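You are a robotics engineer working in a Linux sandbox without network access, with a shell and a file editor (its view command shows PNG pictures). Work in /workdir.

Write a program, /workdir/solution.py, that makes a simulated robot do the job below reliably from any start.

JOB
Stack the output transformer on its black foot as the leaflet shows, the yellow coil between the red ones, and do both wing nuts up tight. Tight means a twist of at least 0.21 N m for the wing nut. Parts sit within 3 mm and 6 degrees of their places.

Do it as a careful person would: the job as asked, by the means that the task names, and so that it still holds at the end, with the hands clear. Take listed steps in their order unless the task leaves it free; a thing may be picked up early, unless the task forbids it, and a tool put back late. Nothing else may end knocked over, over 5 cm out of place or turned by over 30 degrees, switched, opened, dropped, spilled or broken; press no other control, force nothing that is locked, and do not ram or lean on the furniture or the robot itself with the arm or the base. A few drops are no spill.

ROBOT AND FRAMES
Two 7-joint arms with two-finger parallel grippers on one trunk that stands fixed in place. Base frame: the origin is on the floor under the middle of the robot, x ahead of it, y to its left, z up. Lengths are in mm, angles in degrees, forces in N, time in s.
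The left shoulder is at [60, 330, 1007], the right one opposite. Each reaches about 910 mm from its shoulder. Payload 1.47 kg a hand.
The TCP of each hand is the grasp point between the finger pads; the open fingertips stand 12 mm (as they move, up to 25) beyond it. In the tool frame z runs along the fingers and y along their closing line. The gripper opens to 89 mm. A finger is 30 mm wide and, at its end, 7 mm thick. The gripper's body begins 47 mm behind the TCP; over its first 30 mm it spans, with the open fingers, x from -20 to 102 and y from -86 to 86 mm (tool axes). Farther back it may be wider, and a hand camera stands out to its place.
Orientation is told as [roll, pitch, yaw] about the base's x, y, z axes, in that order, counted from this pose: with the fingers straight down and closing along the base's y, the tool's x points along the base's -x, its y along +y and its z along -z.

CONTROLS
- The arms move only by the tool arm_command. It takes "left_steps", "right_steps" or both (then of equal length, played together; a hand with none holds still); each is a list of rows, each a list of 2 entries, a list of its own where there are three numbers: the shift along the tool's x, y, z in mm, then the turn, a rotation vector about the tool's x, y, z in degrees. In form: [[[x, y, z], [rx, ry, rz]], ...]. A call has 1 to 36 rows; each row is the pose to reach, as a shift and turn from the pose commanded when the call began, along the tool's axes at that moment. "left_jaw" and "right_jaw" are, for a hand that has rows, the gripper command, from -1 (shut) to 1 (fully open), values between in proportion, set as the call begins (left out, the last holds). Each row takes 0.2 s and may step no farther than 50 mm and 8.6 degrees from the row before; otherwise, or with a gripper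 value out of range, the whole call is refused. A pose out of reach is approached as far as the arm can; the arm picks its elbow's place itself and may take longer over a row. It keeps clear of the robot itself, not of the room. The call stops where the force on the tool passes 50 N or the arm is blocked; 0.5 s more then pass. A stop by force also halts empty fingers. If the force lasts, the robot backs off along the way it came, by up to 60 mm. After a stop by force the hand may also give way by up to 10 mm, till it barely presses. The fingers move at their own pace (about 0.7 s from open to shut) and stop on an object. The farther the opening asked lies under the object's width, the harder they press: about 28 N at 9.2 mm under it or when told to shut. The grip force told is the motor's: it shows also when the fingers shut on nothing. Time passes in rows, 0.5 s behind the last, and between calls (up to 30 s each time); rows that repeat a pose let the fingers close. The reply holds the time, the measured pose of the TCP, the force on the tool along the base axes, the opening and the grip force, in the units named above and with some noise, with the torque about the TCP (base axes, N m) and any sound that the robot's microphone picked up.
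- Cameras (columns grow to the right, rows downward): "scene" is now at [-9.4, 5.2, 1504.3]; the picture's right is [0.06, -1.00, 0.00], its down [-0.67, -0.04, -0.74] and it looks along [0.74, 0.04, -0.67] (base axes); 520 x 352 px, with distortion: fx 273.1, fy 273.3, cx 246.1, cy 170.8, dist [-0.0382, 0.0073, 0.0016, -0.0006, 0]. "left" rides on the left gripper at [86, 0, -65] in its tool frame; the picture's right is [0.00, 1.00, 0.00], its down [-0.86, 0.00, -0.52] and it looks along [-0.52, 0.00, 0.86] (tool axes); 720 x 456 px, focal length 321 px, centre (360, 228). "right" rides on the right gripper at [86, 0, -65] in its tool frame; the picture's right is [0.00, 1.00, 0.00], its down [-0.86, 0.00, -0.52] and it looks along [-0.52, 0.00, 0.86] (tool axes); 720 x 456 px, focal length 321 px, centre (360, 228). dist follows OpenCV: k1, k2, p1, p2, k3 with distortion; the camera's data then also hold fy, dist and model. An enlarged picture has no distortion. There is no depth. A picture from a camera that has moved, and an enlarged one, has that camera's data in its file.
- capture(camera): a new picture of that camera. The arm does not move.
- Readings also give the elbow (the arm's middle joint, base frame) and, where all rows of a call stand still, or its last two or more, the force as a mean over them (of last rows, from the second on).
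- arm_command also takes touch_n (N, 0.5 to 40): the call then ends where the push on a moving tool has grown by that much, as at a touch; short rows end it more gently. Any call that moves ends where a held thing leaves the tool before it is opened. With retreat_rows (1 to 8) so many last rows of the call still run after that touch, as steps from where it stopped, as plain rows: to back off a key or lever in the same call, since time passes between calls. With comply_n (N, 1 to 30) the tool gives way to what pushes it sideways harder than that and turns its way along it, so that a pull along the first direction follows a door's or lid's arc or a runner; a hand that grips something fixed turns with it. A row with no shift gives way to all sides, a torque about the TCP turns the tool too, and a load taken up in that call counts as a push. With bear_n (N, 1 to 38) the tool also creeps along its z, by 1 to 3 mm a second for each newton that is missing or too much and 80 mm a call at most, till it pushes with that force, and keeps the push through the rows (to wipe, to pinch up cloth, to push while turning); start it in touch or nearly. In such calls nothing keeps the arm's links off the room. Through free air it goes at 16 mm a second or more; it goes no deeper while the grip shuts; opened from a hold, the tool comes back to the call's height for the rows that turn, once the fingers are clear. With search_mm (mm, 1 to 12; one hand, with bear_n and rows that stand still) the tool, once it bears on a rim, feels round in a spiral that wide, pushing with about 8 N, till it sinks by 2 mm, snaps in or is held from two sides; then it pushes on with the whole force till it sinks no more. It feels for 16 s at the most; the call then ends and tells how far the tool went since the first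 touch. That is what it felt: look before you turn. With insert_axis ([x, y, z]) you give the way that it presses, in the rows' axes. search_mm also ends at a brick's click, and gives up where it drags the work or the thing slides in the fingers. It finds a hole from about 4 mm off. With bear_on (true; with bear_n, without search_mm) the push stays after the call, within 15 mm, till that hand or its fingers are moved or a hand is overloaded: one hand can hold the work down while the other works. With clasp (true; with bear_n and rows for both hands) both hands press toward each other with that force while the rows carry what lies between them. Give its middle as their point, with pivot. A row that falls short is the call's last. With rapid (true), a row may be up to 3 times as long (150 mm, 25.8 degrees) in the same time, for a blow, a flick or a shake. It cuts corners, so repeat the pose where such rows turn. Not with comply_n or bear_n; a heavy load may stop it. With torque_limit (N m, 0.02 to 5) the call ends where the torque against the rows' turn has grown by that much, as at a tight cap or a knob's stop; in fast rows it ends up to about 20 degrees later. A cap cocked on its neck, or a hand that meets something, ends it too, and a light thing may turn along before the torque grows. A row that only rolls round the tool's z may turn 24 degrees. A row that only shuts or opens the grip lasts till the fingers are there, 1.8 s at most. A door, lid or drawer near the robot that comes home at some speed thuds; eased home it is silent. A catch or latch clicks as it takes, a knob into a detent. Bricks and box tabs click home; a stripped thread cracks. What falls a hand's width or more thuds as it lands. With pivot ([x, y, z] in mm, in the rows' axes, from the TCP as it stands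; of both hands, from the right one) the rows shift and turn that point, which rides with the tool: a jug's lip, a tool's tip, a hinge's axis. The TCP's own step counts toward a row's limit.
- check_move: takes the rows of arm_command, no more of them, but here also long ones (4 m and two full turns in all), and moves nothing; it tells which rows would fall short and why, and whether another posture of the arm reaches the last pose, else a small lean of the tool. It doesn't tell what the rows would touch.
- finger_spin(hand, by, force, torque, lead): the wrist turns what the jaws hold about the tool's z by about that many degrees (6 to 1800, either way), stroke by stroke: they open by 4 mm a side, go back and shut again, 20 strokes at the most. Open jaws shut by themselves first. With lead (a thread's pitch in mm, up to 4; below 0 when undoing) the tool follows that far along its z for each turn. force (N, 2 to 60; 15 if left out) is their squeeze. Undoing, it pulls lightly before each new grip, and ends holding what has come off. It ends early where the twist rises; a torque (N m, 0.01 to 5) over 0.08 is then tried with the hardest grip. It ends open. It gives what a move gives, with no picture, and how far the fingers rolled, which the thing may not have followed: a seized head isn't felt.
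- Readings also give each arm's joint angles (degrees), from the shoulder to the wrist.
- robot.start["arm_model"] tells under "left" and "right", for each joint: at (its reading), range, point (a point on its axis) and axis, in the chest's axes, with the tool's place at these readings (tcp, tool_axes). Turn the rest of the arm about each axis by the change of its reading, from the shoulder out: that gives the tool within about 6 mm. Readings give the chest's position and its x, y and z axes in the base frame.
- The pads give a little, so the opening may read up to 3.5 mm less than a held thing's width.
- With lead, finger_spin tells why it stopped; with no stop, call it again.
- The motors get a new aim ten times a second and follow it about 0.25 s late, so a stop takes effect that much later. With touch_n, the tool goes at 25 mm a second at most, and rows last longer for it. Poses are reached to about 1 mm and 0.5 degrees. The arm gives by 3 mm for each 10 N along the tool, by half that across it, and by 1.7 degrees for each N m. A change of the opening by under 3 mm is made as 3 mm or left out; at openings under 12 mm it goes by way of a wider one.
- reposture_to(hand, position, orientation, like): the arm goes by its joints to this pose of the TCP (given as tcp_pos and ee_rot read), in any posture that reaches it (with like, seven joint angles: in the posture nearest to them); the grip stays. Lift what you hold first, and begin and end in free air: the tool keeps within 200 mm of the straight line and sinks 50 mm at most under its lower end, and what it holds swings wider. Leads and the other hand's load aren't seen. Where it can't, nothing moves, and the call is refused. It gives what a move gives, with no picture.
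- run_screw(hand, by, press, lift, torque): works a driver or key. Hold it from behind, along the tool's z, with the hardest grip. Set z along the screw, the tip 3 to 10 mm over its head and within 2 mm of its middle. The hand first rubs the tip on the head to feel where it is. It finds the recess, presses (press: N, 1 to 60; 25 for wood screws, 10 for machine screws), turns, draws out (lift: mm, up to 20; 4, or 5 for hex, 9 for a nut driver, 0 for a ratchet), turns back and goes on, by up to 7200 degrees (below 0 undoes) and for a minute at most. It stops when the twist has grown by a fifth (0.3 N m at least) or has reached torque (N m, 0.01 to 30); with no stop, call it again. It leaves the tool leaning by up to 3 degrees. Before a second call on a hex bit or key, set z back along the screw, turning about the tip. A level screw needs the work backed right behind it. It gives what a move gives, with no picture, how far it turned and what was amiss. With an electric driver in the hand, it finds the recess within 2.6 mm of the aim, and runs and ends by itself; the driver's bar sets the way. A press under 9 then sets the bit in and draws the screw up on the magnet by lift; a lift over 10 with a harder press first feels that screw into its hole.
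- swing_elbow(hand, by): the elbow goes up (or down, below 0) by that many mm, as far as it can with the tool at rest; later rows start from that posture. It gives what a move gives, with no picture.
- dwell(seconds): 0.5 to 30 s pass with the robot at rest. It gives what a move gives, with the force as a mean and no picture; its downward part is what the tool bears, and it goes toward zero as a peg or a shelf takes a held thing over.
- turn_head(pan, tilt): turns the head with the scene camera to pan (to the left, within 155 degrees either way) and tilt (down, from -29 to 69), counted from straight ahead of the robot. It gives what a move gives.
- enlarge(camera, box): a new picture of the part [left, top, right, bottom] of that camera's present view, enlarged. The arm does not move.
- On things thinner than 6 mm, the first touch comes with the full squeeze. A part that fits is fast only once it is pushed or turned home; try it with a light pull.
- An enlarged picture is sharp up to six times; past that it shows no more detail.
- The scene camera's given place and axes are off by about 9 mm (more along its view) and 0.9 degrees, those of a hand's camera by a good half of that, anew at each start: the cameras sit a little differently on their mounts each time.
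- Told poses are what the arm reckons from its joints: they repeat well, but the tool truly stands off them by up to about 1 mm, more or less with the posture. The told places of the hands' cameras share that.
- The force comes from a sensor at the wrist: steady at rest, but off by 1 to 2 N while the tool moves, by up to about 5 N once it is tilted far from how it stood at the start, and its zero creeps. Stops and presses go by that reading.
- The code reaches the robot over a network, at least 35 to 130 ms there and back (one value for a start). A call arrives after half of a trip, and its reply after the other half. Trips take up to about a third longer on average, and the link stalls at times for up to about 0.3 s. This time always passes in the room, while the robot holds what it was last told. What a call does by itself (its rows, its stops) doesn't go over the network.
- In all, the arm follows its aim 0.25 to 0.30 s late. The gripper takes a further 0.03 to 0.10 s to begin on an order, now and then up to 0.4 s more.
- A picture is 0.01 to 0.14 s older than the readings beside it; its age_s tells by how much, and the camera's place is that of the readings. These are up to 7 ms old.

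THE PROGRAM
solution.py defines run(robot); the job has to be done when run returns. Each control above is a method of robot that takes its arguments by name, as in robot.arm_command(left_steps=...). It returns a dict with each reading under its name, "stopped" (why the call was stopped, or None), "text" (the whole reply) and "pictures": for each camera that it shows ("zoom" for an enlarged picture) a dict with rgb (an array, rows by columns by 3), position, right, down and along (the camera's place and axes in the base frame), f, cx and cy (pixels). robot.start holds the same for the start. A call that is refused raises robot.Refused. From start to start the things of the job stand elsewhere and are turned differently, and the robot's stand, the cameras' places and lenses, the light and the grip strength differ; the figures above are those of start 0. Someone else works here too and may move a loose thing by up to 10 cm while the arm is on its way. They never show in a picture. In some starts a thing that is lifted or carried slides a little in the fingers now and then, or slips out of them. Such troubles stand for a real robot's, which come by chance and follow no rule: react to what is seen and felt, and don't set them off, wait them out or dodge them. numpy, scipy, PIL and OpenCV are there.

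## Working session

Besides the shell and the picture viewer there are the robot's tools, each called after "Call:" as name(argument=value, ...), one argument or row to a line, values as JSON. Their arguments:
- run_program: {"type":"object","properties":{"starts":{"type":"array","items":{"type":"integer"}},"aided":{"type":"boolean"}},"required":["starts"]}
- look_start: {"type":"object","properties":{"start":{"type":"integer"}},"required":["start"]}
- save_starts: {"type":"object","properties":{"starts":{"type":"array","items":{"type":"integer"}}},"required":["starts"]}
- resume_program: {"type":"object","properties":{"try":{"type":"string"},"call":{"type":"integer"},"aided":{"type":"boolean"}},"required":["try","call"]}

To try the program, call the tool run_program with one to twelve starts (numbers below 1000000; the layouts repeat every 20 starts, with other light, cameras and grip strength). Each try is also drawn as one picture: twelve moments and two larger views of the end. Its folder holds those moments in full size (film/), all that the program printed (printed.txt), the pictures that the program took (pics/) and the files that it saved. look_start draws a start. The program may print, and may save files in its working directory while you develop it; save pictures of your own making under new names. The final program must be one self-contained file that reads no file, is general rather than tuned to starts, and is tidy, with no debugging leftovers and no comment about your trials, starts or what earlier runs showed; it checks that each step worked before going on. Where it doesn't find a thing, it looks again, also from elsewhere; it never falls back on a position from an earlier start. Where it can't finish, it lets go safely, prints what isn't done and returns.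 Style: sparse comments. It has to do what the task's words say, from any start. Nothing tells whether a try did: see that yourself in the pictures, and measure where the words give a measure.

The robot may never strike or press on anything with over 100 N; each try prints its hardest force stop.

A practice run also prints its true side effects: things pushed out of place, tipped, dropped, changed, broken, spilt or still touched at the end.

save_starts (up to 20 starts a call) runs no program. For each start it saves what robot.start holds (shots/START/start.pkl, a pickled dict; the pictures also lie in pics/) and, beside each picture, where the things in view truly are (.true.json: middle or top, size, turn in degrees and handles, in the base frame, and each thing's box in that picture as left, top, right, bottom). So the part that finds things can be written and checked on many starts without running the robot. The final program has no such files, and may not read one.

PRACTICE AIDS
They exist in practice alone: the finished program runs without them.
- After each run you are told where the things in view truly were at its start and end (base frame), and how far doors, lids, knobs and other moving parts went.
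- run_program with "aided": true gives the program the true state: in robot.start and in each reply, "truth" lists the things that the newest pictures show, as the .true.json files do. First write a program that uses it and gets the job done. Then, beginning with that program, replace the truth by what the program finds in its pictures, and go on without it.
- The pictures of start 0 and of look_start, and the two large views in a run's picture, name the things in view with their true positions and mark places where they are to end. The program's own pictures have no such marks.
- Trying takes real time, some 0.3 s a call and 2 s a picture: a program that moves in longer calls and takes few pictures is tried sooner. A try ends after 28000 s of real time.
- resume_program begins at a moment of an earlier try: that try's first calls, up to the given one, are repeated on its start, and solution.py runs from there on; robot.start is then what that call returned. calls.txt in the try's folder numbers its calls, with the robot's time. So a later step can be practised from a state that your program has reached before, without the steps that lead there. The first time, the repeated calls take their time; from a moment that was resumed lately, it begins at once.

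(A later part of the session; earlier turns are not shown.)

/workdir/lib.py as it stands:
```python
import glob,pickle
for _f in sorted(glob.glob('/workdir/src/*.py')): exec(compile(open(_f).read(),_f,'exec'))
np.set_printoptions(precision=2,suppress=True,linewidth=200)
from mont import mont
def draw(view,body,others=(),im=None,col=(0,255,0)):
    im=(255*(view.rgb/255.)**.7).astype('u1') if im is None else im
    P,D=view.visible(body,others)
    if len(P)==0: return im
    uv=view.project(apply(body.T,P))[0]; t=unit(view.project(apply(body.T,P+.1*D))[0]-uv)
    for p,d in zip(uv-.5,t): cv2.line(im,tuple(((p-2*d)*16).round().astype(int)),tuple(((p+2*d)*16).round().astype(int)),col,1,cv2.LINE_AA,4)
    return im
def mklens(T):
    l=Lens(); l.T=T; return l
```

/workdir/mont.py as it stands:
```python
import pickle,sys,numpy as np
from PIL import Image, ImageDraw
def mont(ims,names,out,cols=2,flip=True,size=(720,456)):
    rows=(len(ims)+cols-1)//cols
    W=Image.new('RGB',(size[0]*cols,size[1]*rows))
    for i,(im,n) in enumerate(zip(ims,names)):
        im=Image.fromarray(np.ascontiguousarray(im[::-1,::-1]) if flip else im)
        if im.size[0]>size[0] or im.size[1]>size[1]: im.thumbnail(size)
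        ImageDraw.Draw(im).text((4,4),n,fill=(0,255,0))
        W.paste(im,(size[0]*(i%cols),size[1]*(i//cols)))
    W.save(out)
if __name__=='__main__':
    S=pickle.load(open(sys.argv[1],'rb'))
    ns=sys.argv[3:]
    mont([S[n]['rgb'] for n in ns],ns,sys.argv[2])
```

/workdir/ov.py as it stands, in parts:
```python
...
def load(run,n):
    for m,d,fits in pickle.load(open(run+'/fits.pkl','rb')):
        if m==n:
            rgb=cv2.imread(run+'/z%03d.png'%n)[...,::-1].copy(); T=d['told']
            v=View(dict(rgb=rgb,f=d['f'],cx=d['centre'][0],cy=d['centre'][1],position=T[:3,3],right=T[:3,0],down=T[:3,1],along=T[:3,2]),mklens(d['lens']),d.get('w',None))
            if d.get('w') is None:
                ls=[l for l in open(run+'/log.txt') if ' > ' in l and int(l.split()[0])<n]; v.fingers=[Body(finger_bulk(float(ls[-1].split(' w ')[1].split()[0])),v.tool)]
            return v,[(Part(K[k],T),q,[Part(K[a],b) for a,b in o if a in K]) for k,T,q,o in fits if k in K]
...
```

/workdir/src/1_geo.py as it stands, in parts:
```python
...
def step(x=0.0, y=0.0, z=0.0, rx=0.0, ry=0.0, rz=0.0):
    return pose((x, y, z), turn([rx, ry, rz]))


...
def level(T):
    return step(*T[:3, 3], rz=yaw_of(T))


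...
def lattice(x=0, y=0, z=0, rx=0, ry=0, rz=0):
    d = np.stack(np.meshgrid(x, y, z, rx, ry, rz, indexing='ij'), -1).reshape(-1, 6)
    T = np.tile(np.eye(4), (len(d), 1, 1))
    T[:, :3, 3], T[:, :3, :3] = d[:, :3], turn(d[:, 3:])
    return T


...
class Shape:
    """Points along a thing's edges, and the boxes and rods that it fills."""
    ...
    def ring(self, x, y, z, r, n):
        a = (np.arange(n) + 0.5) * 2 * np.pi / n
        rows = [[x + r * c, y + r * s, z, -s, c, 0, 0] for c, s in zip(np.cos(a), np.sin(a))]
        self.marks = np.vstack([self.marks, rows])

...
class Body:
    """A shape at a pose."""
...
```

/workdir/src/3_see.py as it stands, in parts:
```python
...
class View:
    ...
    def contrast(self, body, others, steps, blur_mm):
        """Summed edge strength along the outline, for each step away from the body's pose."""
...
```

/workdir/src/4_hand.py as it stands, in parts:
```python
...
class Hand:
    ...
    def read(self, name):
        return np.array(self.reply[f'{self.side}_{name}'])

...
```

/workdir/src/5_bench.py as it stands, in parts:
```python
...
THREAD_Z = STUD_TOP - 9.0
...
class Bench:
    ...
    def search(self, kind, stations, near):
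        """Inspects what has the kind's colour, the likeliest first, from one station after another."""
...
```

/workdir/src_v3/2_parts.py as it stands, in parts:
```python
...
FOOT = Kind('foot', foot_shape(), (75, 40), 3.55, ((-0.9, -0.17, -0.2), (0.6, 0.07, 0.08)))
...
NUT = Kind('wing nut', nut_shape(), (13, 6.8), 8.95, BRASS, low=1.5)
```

View /workdir/runs/062_start402/film.png

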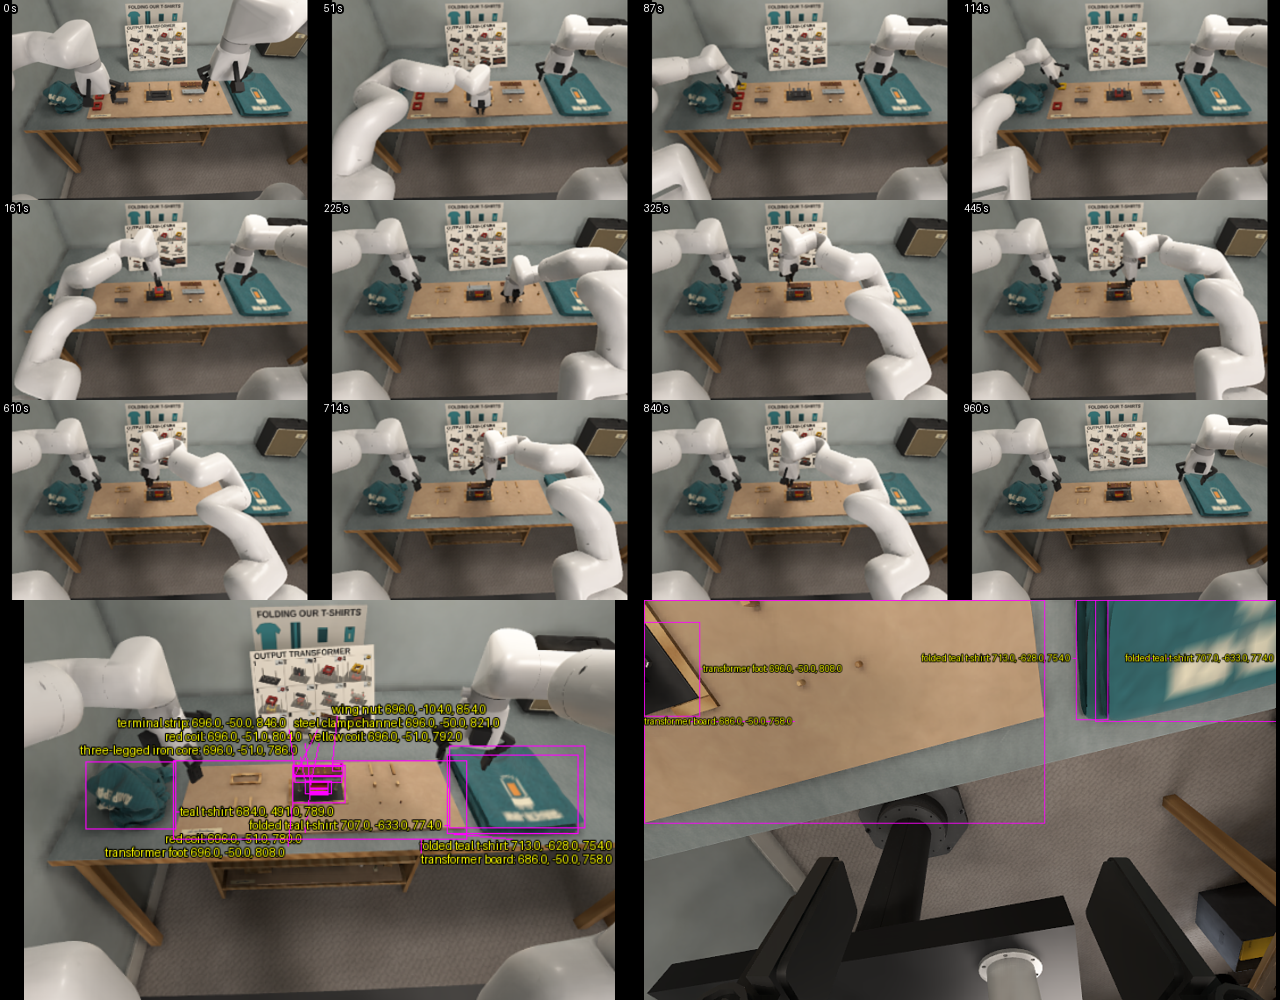

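```bash
cd /workdir && cat zs.py; python3 zs.py runs/062_start402 205 600; cat dev.py
```

```text
import glob,cv2,numpy as np,sys
z=sorted(glob.glob(sys.argv[1]+'/pics/*.png'))
a,b=int(sys.argv[2]),int(sys.argv[3])
ims=[]
for f in z:
    n=int(f.split('/')[-1][:3])
    if a<=n<=b:
        im=cv2.resize(cv2.imread(f),(192,122),interpolation=cv2.INTER_AREA); cv2.putText(im,str(n),(4,14),0,0.5,(0,0,255),2); ims.append(im)
while len(ims)%9: ims.append(ims[0]*0)
cv2.imwrite('pics/m.png',np.vstack([np.hstack(ims[i:i+9]) for i in range(0,len(ims),9)]))


# ---- DEV TAIL
import pickle, time, os, io, traceback
np.set_printoptions(precision=2, suppress=True, linewidth=220)
LOG = open('log.txt', 'w'); CALLS = [0]; NOW = [0]; PICS = []; QUIET = [0]
def log(*a): print(CALLS[0], '%.0fs' % NOW[0], *a, file=LOG, flush=True)
def ps(T): return '[%.1f %.1f %.1f y%.1f t%.1f]' % (*T[:3, 3], yaw_of(T), min(tilt_of(T), 180 - tilt_of(T)))
def kname(b): return b.kind.name if hasattr(b, 'kind') else '-'
class Spy:
    def __init__(s, r): s.r = r; s.start = r.start; s.Refused = r.Refused
    def __getattr__(s, n):
        if n in ('r',) or n.startswith('__'): raise AttributeError(n)
        def f(**k):
            try: r = getattr(s.r, n)(**k)
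            except s.Refused as e: log('TROUBLE in call REFUSED', n, e); raise
            CALLS[0] += 1; NOW[0] = r.get('time_s', NOW[0])
            if n == 'check_move': log('   check', r['text'][:160])
            if n in ('arm_command', 'reposture_to'):
                side = k.get('hand') or ('left' if 'left_steps' in k else 'right')
                o = {a: (np.round(b, 2).tolist() if not isinstance(b, str) else b) for a, b in k.items() if not a.endswith('steps') and a not in ('hand', 'position', 'orientation', 'like')}
                x = [l for l in r['text'].split('\n') if not l.startswith(('left', 'right', 'chest', 'head', 'time_s'))]
                log('   >', side[0], len(k.get(side + '_steps', [])), o or '', r[side + '_tcp_pos'], r[side + '_ee_rot'], 'F', r[side + '_contact_force'], 'Tz', r[side + '_ft_torque'][2], 'w', r[side + '_gripper_width'], ' '.join(x)[:230])
            return r
        return f
def keep(v, b, q, others):
    if v.f > 330:
        if not hasattr(v, 'n'): v.n = getattr(v, 'call', CALLS[0]); cv2.imwrite('z%03d.png' % v.n, v.rgb[..., ::-1]); PICS.append((v.n, dict(told=v.told, f=v.f, centre=v.centre, lens=v.lens.T, mount=v.lens.mount, w=getattr(v, 'w', 89)), []))
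        if v.n in [p[0] for p in PICS]: PICS[[p[0] for p in PICS].index(v.n)][2].append((kname(b), b.T.copy(), q, [(kname(o), o.T.copy()) for o in others if o is not b]))
_shoot = Hand.shoot
def shoot(self, box=None):
    v = _shoot(self, box); v.call, v.w = CALLS[0], self.width; return v
Hand.shoot = shoot
_refine = refine
def refine(sights, priors, others=(), reaches=(2, 1.2, 0.7, 0.5)):
    q = _refine(sights, priors, others, reaches); v, b = sights[0]
    if v.f > 330 and not QUIET[0]:
        for w, c in sights:
            if c is b: keep(w, b, q, others)
        log('     fit', kname(b), ps(b.T), '%.2f' % q, 'z%03d' % v.n)
    return q
_lying = fit_lying
def fit_lying(views, kind, middle, others, **k):
    QUIET[0] = 1; F = _lying(views, kind, middle, others, **k); QUIET[0] = 0
    for v in views: keep(v, Part(kind, F[0][1]), F[0][0], others)
    log('     lying', kind.name, middle.round(), ' '.join('%.2f' % q + ps(T) for q, T in [F[0]] + [f for f in F if apart(kind, f[1], F[0][1]) > 4][:1]), [v.call for v in views])
    return F
SINGLE = {'K' + k.name: k for k in LOOSE + (FOOT,)}; SINGLE.update({'P%d' % i: p for i, p in enumerate(LEAFLET)}); SINGLE.update({'S' + k.name: k.shape for k in LOOSE + (FOOT,)})
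CLS = dict(Lens=Lens, Part=Part, Body=Body, View=View, Hand=Hand, Shape=Shape); SINGLE.update(CLS)
class Pk(pickle.Pickler):
    def persistent_id(s, o): return 'robot' if isinstance(o, Spy) else next((k for k, v in SINGLE.items() if v is o), None)
class Un(pickle.Unpickler):
    def persistent_load(s, k): return SINGLE[k]
def save_state(self):
    for h in self.hands:
        for v, _ in h.finger_sights: v.blurred = {}
    st = {k: v for k, v in self.__dict__.items() if k != 'mishaps'}; rs = [h.reply for h in self.hands]
    for h in self.hands: h.reply = {k: v for k, v in h.reply.items() if k != 'pictures'}
    with open('state%03d.pkl' % CALLS[0], 'wb') as f: Pk(f).dump(st)
def wrapm(name):
    f = getattr(Job, name)
    def g(self, *a, **k):
        if name in ('build', 'do_up'): save_state(self)
        if name == 'build': log('BUILD', len(self.stack) - 1, a[0].kind.name, '' if len(self.stack) > 1 else ' '.join(p.kind.name[:3] + '%.2f' % p.share for p in self.loose))
        if name == 'do_up': log('BUILD 11 up')
        if name == 'pinch': log('  pinch', ps(a[2]), np.array(a[3:]))
        if name == 'put_down': log('  NOTE PUT'); log('  put', ps(a[2]), ps(a[2] @ a[1].held))
        try: r = f(self, *a, **k)
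        except Trouble as t:
            if not hasattr(t, 'told'): t.told = 1; log('TROUBLE in', name, t)
            raise
        if name == 'plan': log('  plan', r and (r[0].side, r[1:]))
        if name == 'inspect': log('  NOTE', 'I(%s)' % (r and '%.2f,%.0f' % (r.share - 1, tilt_of(r.T))))
        if name == 'feel_board': log('  felt %.1f' % r, a[0].side, 'mount', (a[0].lens.mount @ inv(MOUNT))[:3, 3], 'bias', a[0].bias, 'lens', step_of(a[0].lens.T))
        if name == 'sight_held': log('  held', step_of(inv(pose(R=DOWN)) @ a[1].held))
        if name == 'tighten': log('  NOTE', 'T' if r else 't')
        if name == 'run_down': log('  NOTE R')
        if name == 'confirm': log('  seat off', step_of(inv(self.seat(a[2])) @ a[1].T))
        return r
    setattr(Job, name, g)
for n in 'build plan take insert confirm sight_held tighten run_down find recover pinch put_down rearrange inspect feel_board do_up sight_nut take_bearings release'.split(): wrapm(n)
_run = run; _init = Job.__init__
def run(robot):
    robot = Spy(robot)
    if STATE:
        SINGLE['robot'] = robot; st = Un(io.BytesIO(STATE)).load(); CALLS[0] = FROM; del SINGLE['robot']
        def init(self, r): self.__dict__.update(st); self.mishaps = (Trouble, r.Refused)
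        Job.__init__ = init
    try: _run(robot)
    except Exception: log(traceback.format_exc()); print(traceback.format_exc()[-500:])
    pickle.dump(PICS, open('fits.pkl', 'wb'))
```

View /workdir/pics/m.png

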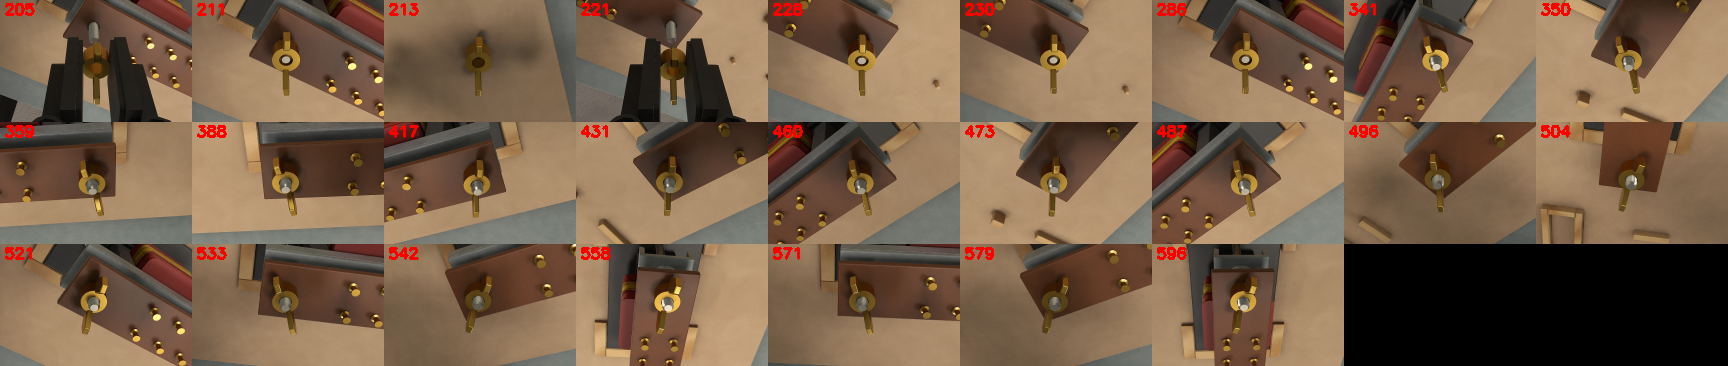

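```bash
cd /workdir && awk '$1>=316' runs/061_start352/log.txt | grep -v "> r 2  \[" | cut -c1-200 | head -120
```

```text
317 616s    > r 25 {'right_jaw': 1.0} [694.3, 2.7, 905.3] [3.4, -0.9, -46.3] F [0.3, -0.1, -0.2] Tz 0.01 w 88.8 
318 616s      fit wing nut [695.5 2.6 846.7 y152.3 t0.1] 0.84 z318
319 618s    > r 5 {'right_jaw': -0.1} [694.5, 3.9, 890.7] [2.0, -1.6, -27.7] F [0.1, -0.2, -0.3] Tz 0.01 w 40.4 
320 620s    > r 5 {'touch_n': 6} [694.4, 3.0, 872.5] [1.8, -1.2, -27.7] F [0.4, -0.3, -0.3] Tz 0.02 w 40.4 
321 621s    > r 1 {'right_jaw': -1.0} [694.6, 3.3, 872.4] [1.8, -1.2, -27.7] F [0.8, 0.9, -0.4] Tz 0.03 w 13.6 
322 628s    > r 35 {'torque_limit': 0.25} [694.4, 3.3, 872.1] [-0.3, 2.2, -167.6] F [1.2, 0.2, -0.3] Tz 0.09 w 12.8 
323 630s    > r 1 {'right_jaw': -0.1} [694.4, 3.3, 872.1] [-0.3, 2.2, -167.6] F [0.4, 0.0, -0.4] Tz 0.02 w 40.0 
323 630s   NOTE t
325 634s    > r 16 {'right_jaw': 1.0} [694.9, -104.7, 904.1] [-0.1, 0.0, -63.2] F [0.3, -0.2, -0.3] Tz 0.02 w 88.4 
326 634s      fit wing nut [695.3 -105.4 846.5 y124.1 t0.1] 0.86 z326
327 636s    > r 3 {'right_jaw': -0.1} [694.9, -103.9, 890.7] [0.0, 0.0, -55.8] F [0.3, -0.2, -0.2] Tz 0.01 w 40.4 
328 638s    > r 5 {'touch_n': 6} [694.5, -104.8, 872.9] [0.0, 0.0, -55.8] F [0.3, -0.4, -0.3] Tz 0.01 w 40.4 
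329 639s    > r 1 {'right_jaw': -1.0} [695.0, -104.4, 873.2] [0.1, 0.0, -55.8] F [2.6, 0.7, -0.4] Tz 0.02 w 13.6 
330 647s    > r 35 {'torque_limit': 0.25} [695.2, -104.5, 872.8] [-0.1, 0.0, 164.3] F [0.3, -0.4, -0.2] Tz 0.13 w 12.8 
331 648s    > r 1 {'right_jaw': -0.1} [695.2, -104.5, 872.8] [-0.1, 0.0, 164.3] F [0.2, -0.3, -0.3] Tz 0.01 w 40.0 
331 648s   NOTE t
333 651s    > r 6 {'right_jaw': 1.0} [693.7, 2.8, 904.0] [-0.8, 3.1, -167.5] F [0.2, -0.1, -0.4] Tz 0.01 w 88.4 
334 651s      fit wing nut [695.4 2.4 845.8 y-150.3 t0.0] 0.90 z334
335 653s    > r 5 {'right_jaw': -0.1} [694.6, 2.6, 890.8] [0.0, 2.8, -150.2] F [0.3, -0.1, -0.1] Tz 0.01 w 40.0 
336 655s    > r 5 {'touch_n': 6} [694.3, 2.9, 873.1] [0.2, 2.1, -150.2] F [0.3, -0.2, -0.4] Tz 0.01 w 40.0 
337 656s    > r 1 {'right_jaw': -1.0} [694.3, 3.0, 873.1] [0.2, 2.1, -150.2] F [0.2, 0.1, -0.3] Tz 0.02 w 13.6 
338 659s    > r 35 {'torque_limit': 0.25} [694.1, 3.3, 873.0] [-0.7, 1.9, -178.7] F [-0.2, 0.1, -0.4] Tz -0.11 w 12.8 stopped in row 8 (right hand): the torque grew by the amount asked; the commanded 
359 680s    > r 1 {'right_jaw': -0.1} [694.5, 3.7, 872.6] [-1.2, 1.7, 157.4] F [0.3, -0.2, -0.3] Tz 0.01 w 40.0 
359 680s   NOTE t
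361 687s    > r 26 {'right_jaw': 1.0} [694.8, -104.7, 905.1] [-0.1, 0.0, -15.5] F [0.2, 0.0, -0.2] Tz 0.01 w 88.8 
362 687s      fit wing nut [695.1 -105.6 846.3 y-178.4 t0.0] 0.91 z362
363 693s    > r 23 {'right_jaw': -0.1} [695.1, -104.1, 891.1] [-0.1, 0.0, -178.3] F [0.1, -0.1, -0.2] Tz 0.01 w 40.0 
364 694s    > r 5 {'touch_n': 6} [695.5, -104.8, 873.5] [-0.1, 0.0, -178.3] F [0.4, -0.4, -0.4] Tz 0.01 w 40.0 
365 695s    > r 1 {'right_jaw': -1.0} [695.5, -104.6, 873.5] [-0.2, 0.0, -178.2] F [0.3, 0.0, -0.2] Tz 0.01 w 13.6 
366 699s    > r 32 {'torque_limit': 0.25} [695.6, -104.8, 873.4] [0.1, 0.0, 144.9] F [0.6, -0.3, -0.6] Tz -0.1 w 12.8 stopped in row 10 (right hand): the torque grew by the amount asked; the commanded
387 721s    > r 1 {'right_jaw': -0.1} [695.6, -104.9, 873.4] [0.3, 0.1, 121.3] F [0.3, -0.5, -0.4] Tz 0.01 w 40.0 
387 721s   NOTE t
389 729s    > r 33 {'right_jaw': 1.0} [694.4, 3.4, 905.5] [1.6, -3.1, 1.5] F [0.3, -0.3, -0.6] Tz 0.0 w 88.8 
390 729s      fit wing nut [695.5 2.2 847.4 y178.0 t0.0] 0.85 z390
391 731s    > r 3 {'right_jaw': -0.1} [693.8, 3.4, 890.8] [1.5, -2.1, -1.7] F [0.1, -0.2, -0.4] Tz 0.01 w 39.6 
392 732s    > r 5 {'touch_n': 6} [694.5, 2.9, 872.7] [0.9, -1.8, -2.1] F [0.4, -0.4, -0.2] Tz 0.02 w 39.6 
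393 734s    > r 1 {'right_jaw': -1.0} [694.2, 3.3, 872.2] [0.9, -1.7, -2.0] F [0.1, 0.1, -0.4] Tz 0.0 w 13.6 
394 736s    > r 35 {'torque_limit': 0.25} [694.5, 3.6, 872.1] [1.6, -1.3, -22.7] F [1.5, 0.8, -0.4] Tz -0.18 w 13.2 stopped in row 7 (right hand): the torque grew by the amount asked; the commanded po
400 742s    > r 1  [694.4, 3.9, 872.0] [1.3, -1.4, -26.5] F [0.2, -0.1, 0.1] Tz -0.01 w 13.2 
401 743s    > r 1 {'right_jaw': -0.1} [694.4, 3.9, 872.0] [1.2, -1.4, -26.5] F [0.5, -0.2, -0.3] Tz 0.0 w 40.0 
401 743s   NOTE T
403 746s    > r 5 {'right_jaw': 1.0} [694.8, -104.3, 905.5] [-0.2, -0.1, -35.1] F [0.6, -0.3, -0.3] Tz 0.01 w 88.4 
404 746s      fit wing nut [695.2 -105.6 846.6 y141.5 t0.0] 0.93 z404
405 747s    > r 3 {'right_jaw': -0.1} [695.7, -104.3, 891.1] [-0.1, -0.2, -38.3] F [0.3, -0.4, -0.2] Tz 0.0 w 39.6 
406 749s    > r 5 {'touch_n': 6} [694.8, -105.0, 873.7] [-0.1, -0.2, -38.3] F [0.2, -0.3, -0.4] Tz 0.0 w 39.6 
407 750s    > r 1 {'right_jaw': -1.0} [695.0, -104.5, 873.7] [-0.1, -0.2, -38.2] F [0.9, 0.0, 1.2] Tz 0.01 w 13.6 
408 752s    > r 35 {'torque_limit': 0.25} [695.0, -104.0, 873.6] [0.1, -0.1, -58.4] F [0.4, 0.3, 0.0] Tz -0.16 w 13.2 stopped in row 7 (right hand): the torque grew by the amount asked; the commanded 
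421 765s    > r 1  [695.0, -103.9, 873.6] [0.2, 0.0, -70.8] F [0.4, 0.1, -0.5] Tz -0.09 w 12.8 
422 766s    > r 1 {'right_jaw': -0.1} [695.0, -103.9, 873.6] [0.2, 0.0, -70.2] F [0.3, 0.0, -0.3] Tz 0.0 w 40.0 
422 766s   NOTE T
424 770s    > r 8 {'right_jaw': 1.0} [694.1, 2.6, 904.7] [2.3, -1.7, -22.6] F [0.1, -0.2, -0.2] Tz 0.01 w 88.4 
425 770s      fit wing nut [695.5 2.6 847.8 y-7.6 t0.0] 0.89 z425
426 775s    > r 23 {'right_jaw': -0.1} [694.2, 3.0, 891.7] [-1.3, 2.3, 172.4] F [0.1, -0.2, -0.5] Tz 0.0 w 40.0 
427 777s    > r 5 {'touch_n': 6} [694.3, 2.8, 875.0] [-1.3, 1.8, 172.5] F [0.2, -0.1, 0.0] Tz 0.01 w 40.0 
428 778s    > r 1 {'right_jaw': -1.0} [694.4, 3.2, 873.8] [-1.3, 1.8, 172.5] F [0.4, 0.6, -0.3] Tz 0.01 w 13.6 
429 779s    > r 3 {'torque_limit': 0.15} [694.8, 3.5, 874.0] [-1.8, 1.1, 150.4] F [1.3, 0.6, 0.0] Tz -0.12 w 13.2 stopped in row 3 (right hand): the torque grew by the amount asked; the commanded pose
430 780s    > r 1 {'right_jaw': -0.1} [694.8, 3.6, 874.0] [-1.8, 1.1, 150.4] F [0.1, -0.2, -0.2] Tz 0.01 w 40.4 
430 780s   NOTE R
432 784s    > r 3 {'right_jaw': 1.0} [694.0, 3.3, 906.6] [-2.7, 1.8, 150.9] F [0.3, -0.1, -0.2] Tz 0.0 w 88.8 
433 784s      fit wing nut [695.5 2.7 844.0 y160.5 t0.1] 0.83 z433
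434 785s    > r 4 {'right_jaw': -0.1} [694.5, 3.2, 891.3] [-2.0, 1.7, 160.4] F [0.3, -0.2, -0.3] Tz 0.0 w 40.0 
435 787s    > r 5 {'touch_n': 6} [693.8, 3.4, 872.2] [-1.4, 1.4, 160.4] F [0.3, -0.1, -0.2] Tz 0.0 w 40.0 
436 788s    > r 1 {'right_jaw': -1.0} [693.8, 3.6, 872.5] [-1.4, 1.4, 160.4] F [0.7, 0.5, -0.1] Tz 0.01 w 13.6 
437 792s    > r 17 {'torque_limit': 0.9} [695.4, 2.2, 872.7] [2.2, 0.2, -64.1] F [4.2, -1.1, -0.2] Tz -0.05 w 12.8 
438 794s    > r 1 {'right_jaw': -0.1} [695.3, 2.2, 872.7] [2.2, 0.2, -64.1] F [-0.1, 0.0, -0.3] Tz 0.0 w 40.0 
440 801s    > r 25 {'right_jaw': 1.0} [694.1, 3.0, 904.6] [-3.5, -0.2, 115.8] F [0.3, -0.1, -0.1] Tz 0.01 w 88.8 
441 801s      fit wing nut [695.7 2.6 845.1 y-83.1 t0.0] 0.90 z441
442 803s    > r 5 {'right_jaw': -0.1} [694.1, 3.4, 890.7] [-2.6, -0.9, 97.0] F [-0.1, -0.1, 0.0] Tz 0.0 w 39.6 
443 804s    > r 5 {'touch_n': 6} [694.6, 3.4, 872.6] [-2.1, -1.0, 97.0] F [0.2, 0.1, 0.1] Tz 0.0 w 39.6 
444 806s    > r 1 {'right_jaw': -1.0} [694.7, 3.6, 872.1] [-2.0, -0.5, 97.0] F [1.1, 0.7, -0.1] Tz 0.02 w 13.6 
445 810s    > r 17 {'torque_limit': 0.9} [694.6, 3.0, 872.5] [0.8, 1.9, -127.9] F [-0.1, -0.6, -0.2] Tz 0.0 w 13.6 
446 811s    > r 1 {'right_jaw': -0.1} [694.6, 3.3, 872.8] [0.8, 1.9, -127.9] F [0.0, -0.3, 0.0] Tz 0.0 w 39.6 
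448 814s    > r 7 {'right_jaw': 1.0} [695.2, -50.6, 895.7] [0.0, 0.3, -89.9] F [0.1, 0.0, -0.2] Tz 0.0 w 88.4 
448 814s   pinch [695.5 -51.6 861.1 y-89.9 t0.0] [34.  14.   8.6]
449 815s    > r 4 {'right_jaw': 0.08} [695.3, -50.3, 878.7] [0.1, 0.1, -90.0] F [0.1, -0.1, -0.3] Tz 0.0 w 48.4 
450 817s    > r 6 {'touch_n': 6} [695.1, -50.7, 860.6] [0.0, 0.0, -90.0] F [0.2, -0.2, -0.1] Tz 0.0 w 48.4 
451 818s    > r 1 {'right_jaw': -1.0} [695.4, -50.7, 860.9] [0.1, 0.1, -90.0] F [0.5, 0.0, 0.1] Tz 0.01 w 34.0 
452 823s    > r 21 {'bear_n': 4} [695.6, -50.7, 860.9] [0.1, 0.1, -90.1] F [-1.3, -0.9, 3.9] Tz -0.02 w 34.0 
453 825s    > r 1 {'right_jaw': -0.01} [695.5, -50.6, 860.8] [0.1, 0.1, -90.0] F [0.1, -0.1, -0.3] Tz 0.0 w 43.6 
454 826s    > r 4  [695.6, -50.2, 888.5] [0.1, 0.1, -90.0] F [0.2, 0.0, -0.1] Tz 0.0 w 43.6 
455 827s    > r 1 {'right_jaw': 1.0} [695.5, -50.3, 888.4] [0.1, 0.1, -90.0] F [0.1, -0.2, -0.2] Tz 0.0 w 88.8 
456 829s    > r 7 {'right_jaw': 1.0} [695.5, -104.7, 903.4] [-0.1, -0.2, -58.1] F [0.1, -0.1, -0.1] Tz 0.0 w 88.8 
457 829s      fit wing nut [695.5 -105.4 846.0 y-51.2 t0.1] 0.89 z457
458 831s    > r 3 {'right_jaw': -0.1} [694.8, -104.1, 889.8] [-0.2, -0.2, -50.8] F [0.0, -0.1, -0.1] Tz 0.0 w 40.4 
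459 832s    > r 5 {'touch_n': 6} [695.2, -104.0, 872.3] [-0.3, -0.2, -50.9] F [-0.1, -0.2, -0.1] Tz 0.01 w 40.4 
460 834s    > r 1 {'right_jaw': -1.0} [695.2, -104.0, 872.2] [-0.2, -0.2, -50.9] F [0.0, -0.1, 0.1] Tz 0.01 w 13.6 
461 836s    > r 35 {'torque_limit': 0.25} [695.4, -104.1, 872.2] [-0.1, -0.1, -72.3] F [0.2, 0.4, 0.0] Tz -0.13 w 12.8 stopped in row 7 (right hand): the torque grew by the amount asked; the commanded
482 857s    > r 1 {'right_jaw': -0.1} [695.6, -104.0, 872.3] [0.0, 0.0, -96.1] F [0.2, -0.2, -0.2] Tz 0.0 w 40.0 
482 857s   NOTE t
484 860s    > r 6 {'right_jaw': 1.0} [693.7, 3.1, 904.9] [1.2, 3.0, -127.8] F [0.1, -0.1, -0.3] Tz 0.0 w 88.8 
485 860s      fit wing nut [696.0 2.1 846.5 y-131.5 t0.1] 0.92 z485
486 862s    > r 3 {'right_jaw': -0.1} [694.4, 2.8, 890.6] [1.1, 2.3, -131.3] F [0.1, 0.0, -0.1] Tz 0.0 w 40.0 
487 863s    > r 5 {'touch_n': 6} [694.7, 3.0, 872.8] [0.8, 2.1, -131.3] F [0.0, -0.2, -0.3] Tz 0.0 w 40.0 
488 865s    > r 1 {'right_jaw': -1.0} [694.8, 2.9, 872.4] [0.8, 2.0, -131.3] F [0.4, -0.4, -0.4] Tz 0.02 w 13.6 
489 872s    > r 35 {'torque_limit': 0.25} [694.8, 3.8, 872.4] [-1.8, -0.9, 88.6] F [4.1, 3.1, -0.2] Tz 0.08 w 13.2 
490 874s    > r 1 {'right_jaw': -0.1} [694.8, 3.9, 872.4] [-1.8, -0.9, 88.6] F [0.1, -0.1, -0.2] Tz 0.0 w 40.0 
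490 874s   NOTE t
492 881s    > r 27 {'right_jaw': 1.0} [695.1, -104.5, 904.7] [-0.2, -0.1, -72.3] F [0.1, -0.1, -0.1] Tz 0.0 w 88.4 
493 881s      fit wing nut [695.3 -105.4 845.9 y-75.0 t0.0] 0.77 z493
494 882s    > r 3 {'right_jaw': -0.1} [694.7, -104.6, 890.7] [-0.1, -0.1, -75.3] F [0.2, -0.3, -0.1] Tz 0.0 w 40.0 
495 884s    > r 5 {'touch_n': 6} [694.5, -104.2, 873.0] [-0.1, -0.1, -75.3] F [0.1, -0.1, -0.3] Tz 0.01 w 40.0 
496 885s    > r 1 {'right_jaw': -1.0} [695.0, -104.1, 873.0] [0.0, -0.1, -74.8] F [2.2, 0.5, -0.3] Tz 0.01 w 13.6 
497 888s    > r 35 {'torque_limit': 0.25} [695.3, -104.7, 872.9] [0.0, 0.1, -93.1] F [-0.3, 0.1, -0.2] Tz -0.14 w 12.8 stopped in row 7 (right hand): the torque grew by the amount asked; the commanded
503 893s    > r 1  [695.3, -104.7, 872.9] [0.0, 0.1, -97.0] F [-1.0, -0.6, 0.4] Tz -0.07 w 12.8 
504 895s    > r 1 {'right_jaw': -0.1} [695.3, -104.6, 873.0] [0.0, 0.2, -96.9] F [0.2, -0.4, 0.0] Tz 0.0 w 40.0 
504 895s   NOTE T
506 897s    > r 5 {'right_jaw': 1.0} [692.9, 2.7, 904.3] [2.5, 1.4, -91.3] F [0.2, -0.2, -0.2] Tz 0.0 w 88.8 
507 897s      fit wing nut [695.8 2.5 846.8 y107.2 t0.1] 0.90 z507
508 899s    > r 5 {'right_jaw': -0.1} [694.0, 3.6, 890.6] [2.5, 0.2, -72.8] F [0.2, -0.2, -0.1] Tz 0.01 w 39.6 
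509 901s    > r 5 {'touch_n': 6} [694.5, 3.2, 872.6] [2.1, 0.4, -72.7] F [0.1, -0.3, -0.1] Tz 0.01 w 39.6 
510 902s    > r 1 {'right_jaw': -1.0} [694.7, 3.3, 872.4] [2.0, 0.4, -72.7] F [1.5, 0.7, -0.3] Tz 0.0 w 13.6 
511 910s    > r 35 {'torque_limit': 0.25} [694.2, 3.3, 872.1] [-0.6, 1.9, -173.1] F [0.1, -0.2, -0.2] Tz -0.11 w 12.8 stopped in row 26 (right hand): the torque grew by the amount asked; the commanded
518 917s    > r 1  [694.2, 3.4, 872.1] [-0.7, 2.0, -178.3] F [0.2, -0.3, -0.1] Tz 0.0 w 13.2 
519 918s    > r 1 {'right_jaw': -0.1} [694.2, 3.4, 872.1] [-0.7, 2.0, -178.3] F [0.3, -0.1, -0.1] Tz 0.01 w 40.0 
519 918s   NOTE T
521 923s    > r 13 {'right_jaw': 1.0} [694.0, -104.5, 904.8] [0.0, 0.0, -93.0] F [0.2, -0.3, -0.1] Tz 0.01 w 88.8 
522 923s      fit wing nut [695.4 -105.5 846.1 y-78.7 t0.1] 0.95 z522
523 925s    > r 4 {'right_jaw': -0.1} [695.3, -103.9, 890.7] [0.1, -0.1, -78.6] F [0.5, -0.4, -0.1] Tz 0.01 w 40.0 
524 926s    > r 5 {'touch_n': 6} [695.0, -104.7, 872.9] [0.1, -0.1, -78.6] F [0.1, 0.0, -0.1] Tz 0.01 w 40.0 
525 927s    > r 1 {'right_jaw': -1.0} [695.0, -104.6, 873.1] [0.1, -0.1, -78.6] F [0.4, -0.3, 0.1] Tz 0.01 w 13.6 
```

```bash
cd /workdir && for s in 400 401 402 403 404 405 406 407 408 409 410 411; do echo -n "$s: "; ls runs/062_start$s/pics/*.png | sed 's/.*\///; s/_.*//' | awk '$1>200' | tr '\n' ' '; echo; done; cat ov.py
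```

```text
400: 204 210 212 220 227 229 285 340 349 357 387 416 430 458 
401: 205 212 214 222 228 230 286 342 350 359 388 417 432 461 474 487 
402: 205 211 213 221 228 230 286 341 350 359 388 417 431 460 473 487 496 504 521 533 542 558 571 579 596 
403: 201 209 216 218 226 232 234 290 345 354 363 392 421 435 460 
404: 206 214 216 223 230 232 245 247 249 251 253 255 270 273 275 277 279 290 292 294 296 300 302 304 310 317 319 326 333 335 390 444 453 461 490 519 533 557 
405: 202 209 211 219 225 227 283 339 347 356 385 415 429 452 
406: 201 208 215 217 220 222 225 227 229 236 242 244 300 355 364 372 402 431 439 448 464 493 502 518 547 559 576 
407: 206 212 214 222 230 232 288 343 352 360 390 419 434 462 
408: 204 210 212 220 227 229 285 340 349 357 387 416 432 459 
409: 204 210 212 220 228 230 286 341 350 358 388 417 431 459 
410: 205 211 213 221 228 230 286 341 350 358 388 417 430 459 
411: 206 213 215 223 230 232 288 344 352 361 390 419 434 461 
from lib import *
import sys
K={k.name:k for k in LOOSE+(FOOT,)}
def load(run,n):
    for m,d,fits in pickle.load(open(run+'/fits.pkl','rb')):
        if m==n:
            rgb=cv2.imread(run+'/z%03d.png'%n)[...,::-1].copy(); T=d['told']
            v=View(dict(rgb=rgb,f=d['f'],cx=d['centre'][0],cy=d['centre'][1],position=T[:3,3],right=T[:3,0],down=T[:3,1],along=T[:3,2]),mklens(d['lens']),d.get('w',None))
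            if d.get('w') is None:
                ls=[l for l in open(run+'/log.txt') if ' > ' in l and int(l.split()[0])<n]; v.fingers=[Body(finger_bulk(float(ls[-1].split(' w ')[1].split()[0])),v.tool)]
            return v,[(Part(K[k],T),q,[Part(K[a],b) for a,b in o if a in K]) for k,T,q,o in fits if k in K]
if __name__=='__main__':
    run=glob.glob('runs/'+sys.argv[1]+'*')[0]; ims=[]
    for n in sys.argv[2:]:
        v,fits=load(run,int(n)); im=(255*(v.rgb/255.)**.7).astype('u1'); last={p.kind.name:(p,q,o) for p,q,o in fits}
        for (p,q,o),col in zip(last.values(),((0,255,0),(255,0,255),(0,255,255))): draw(v,p,o,im,col)
        ims.append(im)
    mont(ims,sys.argv[2:],'pics/m.png')
```

```bash
cd /workdir; cat lib.py; python3 ov.py 061_start352 214 266 318 390 425 433
```

```text
import glob,pickle
for _f in sorted(glob.glob('/workdir/src/*.py')): exec(compile(open(_f).read(),_f,'exec'))
np.set_printoptions(precision=2,suppress=True,linewidth=200)
from mont import mont
def draw(view,body,others=(),im=None,col=(0,255,0)):
    im=(255*(view.rgb/255.)**.7).astype('u1') if im is None else im
    P,D=view.visible(body,others)
    if len(P)==0: return im
    uv=view.project(apply(body.T,P))[0]; t=unit(view.project(apply(body.T,P+.1*D))[0]-uv)
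    for p,d in zip(uv-.5,t): cv2.line(im,tuple(((p-2*d)*16).round().astype(int)),tuple(((p+2*d)*16).round().astype(int)),col,1,cv2.LINE_AA,4)
    return im
def mklens(T):
    l=Lens(); l.T=T; return l
```

View /workdir/pics/m.png

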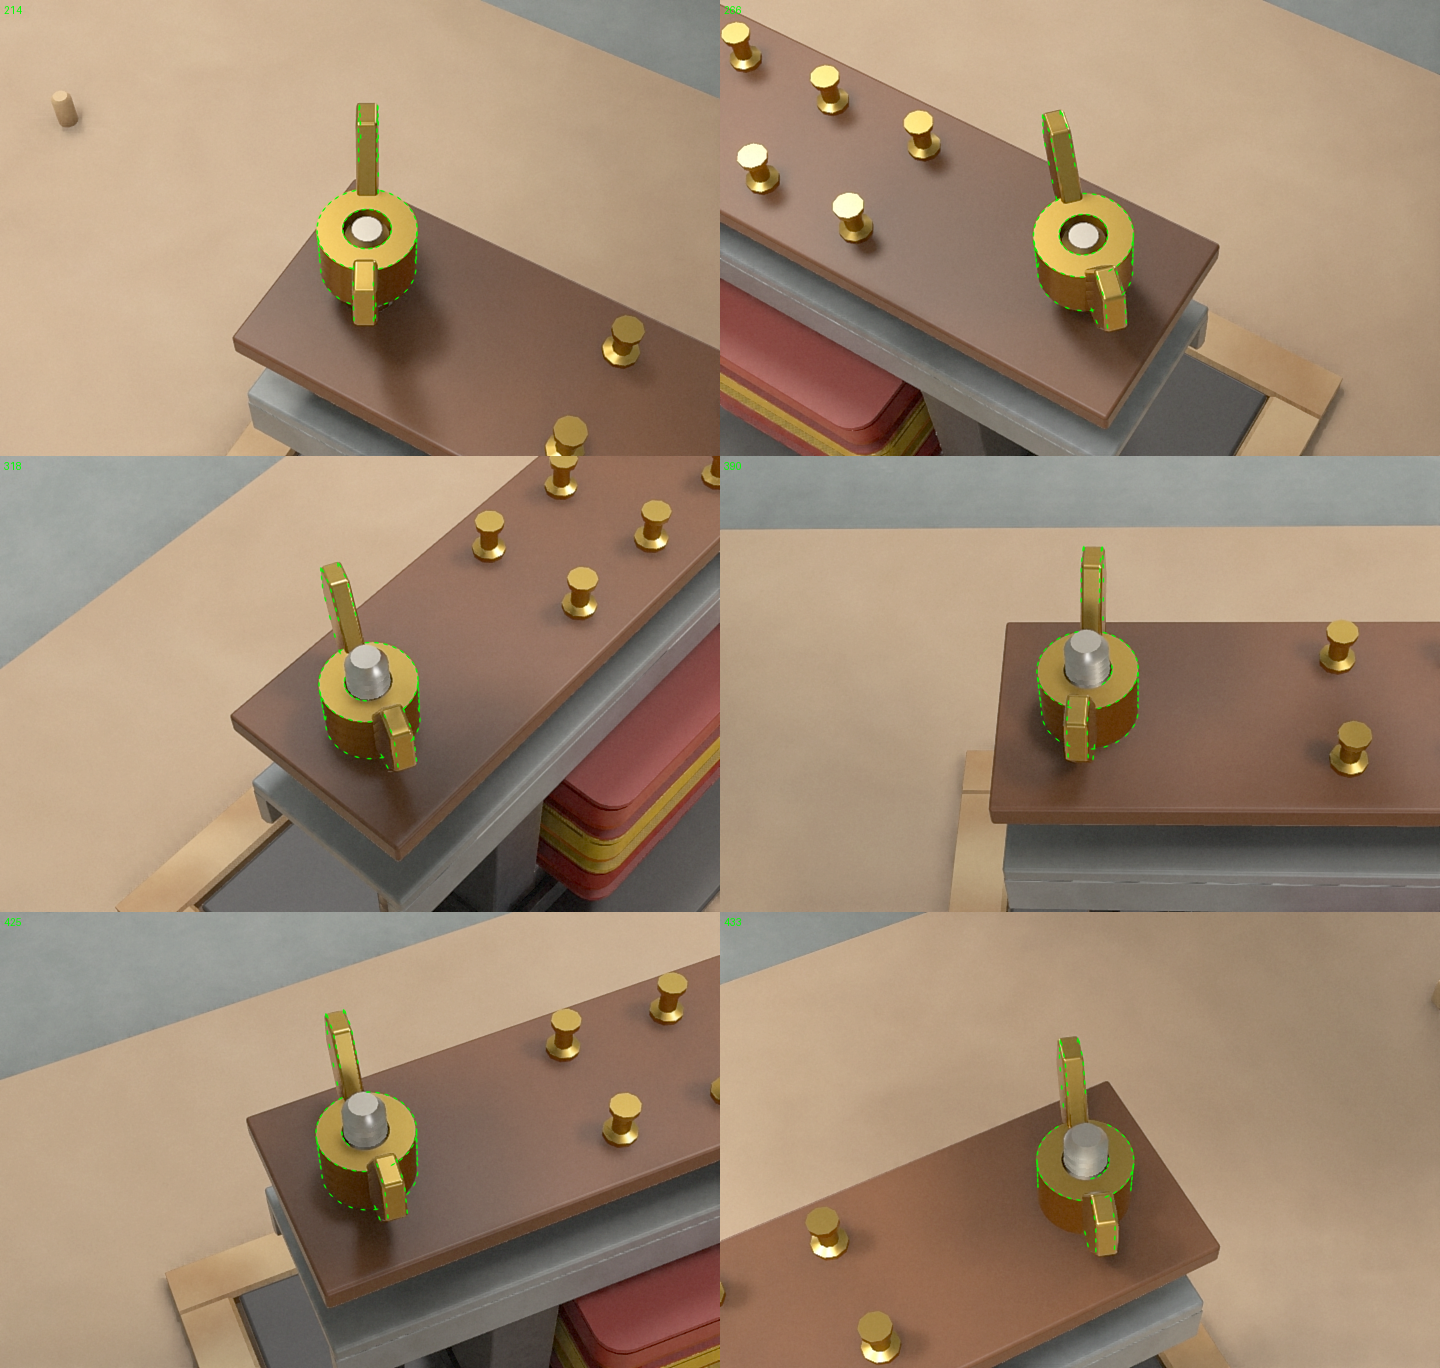

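```bash
cd /workdir && cat > t15.py <<'E'
from ov import *
import re
def tipshape():
    s=Shape(); s.ring(0,0,0.1,1.98,24); return s
TIP=tipshape()
rows=[]
for run in sorted(glob.glob('runs/05[34]*')+glob.glob('runs/061*')):
    if not glob.glob(run+'/fits.pkl'): continue
    L=open(run+'/log.txt').read().split('\n')
    i0=[i for i,l in enumerate(L) if 'BUILD 11' in l]
    if not i0: continue
    k=0; state=0
    for l in L[i0[0]:]:
        if 'NOTE R' in l: k+=1
        m=re.search(r'fit wing nut .* z(\d+)',l)
        if not m: continue
        v,fits=load(run,int(m.group(1))); nut,q,o=[f for f in fits if f[0].kind is NUT][-1]
        foot=[p for p in o if p.kind is FOOT][0]
        old=foot.T[2,3]+THREAD_Z-nut.T[2,3]
        rows.append((run,int(m.group(1)),k,old,nut.T,foot.T))
pickle.dump(rows,open('t15.pkl','wb'))
up=np.array([r[3] for r in rows if r[2]<2]); dn=np.array([r[3] for r in rows if r[2]>=2])
print(len(up),len(dn)); 
for a in up,dn: print(np.percentile(a,[0,1,5,25,50,75,95,99,100]))
E
time python3 t15.py
cat > t16.py <<'E'
from ov import *
rows=pickle.load(open('t15.pkl','rb'))
s=Shape(); s.ring(0,0,0.1,1.98,24); TIP=s
out=[]
for run,n,k,old,N,F in rows:
    v,_=load(run,n); r=[]
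    zs=np.arange(-1,8.01,0.2)
    for blur in (0.15,0.3):
        tip=Body(TIP,level(N)@step(z=9))
        c=v.contrast(tip,(),lattice(z=zs),blur); j=c.argmax()
        r+= [zs[j], c[j]/24, c[abs(zs-zs[j])>1.5].max()/c[j]]
    out.append((k>=2,old,*r))
    if k<2 and abs(r[0])>1 or k>=2 and abs(r[0]-6.1)>1.2: print(run,n,k,np.array([old]+r))
out=np.array(out)
for st in 0,1:
    for c in range(1,8): print(st,c,np.percentile(out[out[:,0]==st,c],[0,1,5,25,50,75,95,99,100]))
E
time python3 t16.py | tail -60
```

```text
74 273
[-1.47 -1.43 -0.9  -0.58 -0.31 -0.    0.36  4.91  5.07]
[-0.27  3.92  4.48  5.06  5.62  6.18  7.    8.    8.64]
runs/053_start79 408 2 [8.64 1.6  0.63 0.9  1.6  0.7  0.97]
runs/053_start79 425 2 [7.97 1.2  0.57 0.95 0.8  0.66 0.91]
runs/053_start87 244 1 [4.85 5.   0.62 0.66 4.6  0.63 0.99]
runs/053_start87 252 1 [5.07 4.8  0.66 0.66 4.6  0.7  0.81]
runs/053_start87 268 1 [4.31 4.4  0.85 0.44 4.4  0.86 0.61]
runs/053_start87 284 2 [-0.27 -0.4   0.93  0.6  -0.4   0.94  0.72]
0 1 [-1.47 -1.43 -0.9  -0.58 -0.31 -0.    0.36  4.91  5.07]
0 2 [-0.4  -0.4  -0.4  -0.4  -0.2  -0.2  -0.2   4.85  5.  ]
0 3 [0.62 0.65 0.86 0.89 0.91 0.93 0.94 0.94 0.94]
0 4 [0.44 0.5  0.55 0.57 0.61 0.65 0.67 0.68 0.7 ]
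0 5 [-0.4 -0.4 -0.4 -0.4 -0.2 -0.2 -0.2  4.6  4.6]
0 6 [0.63 0.68 0.87 0.9  0.93 0.93 0.94 0.94 0.94]
0 7 [0.61 0.67 0.7  0.72 0.73 0.81 0.86 0.9  0.99]
1 1 [-0.27  3.92  4.48  5.06  5.62  6.18  7.    8.    8.64]
1 2 [-0.4   4.05  5.2   5.6   5.6   5.8   6.    6.2   6.2 ]
1 3 [0.57 0.62 0.69 0.77 0.82 0.84 0.87 0.89 0.93]
1 4 [0.39 0.42 0.44 0.5  0.53 0.59 0.69 0.79 0.95]
1 5 [-1.    1.38  5.2   5.6   5.6   6.    6.2   6.2   6.4 ]
1 6 [0.61 0.65 0.7  0.8  0.84 0.85 0.88 0.9  0.94]
1 7 [0.49 0.53 0.58 0.64 0.69 0.74 0.81 0.96 0.98]
real	0m4.979s
user	0m4.106s
sys	0m0.333s

real	0m9.533s
user	0m8.197s
sys	0m1.401s
```

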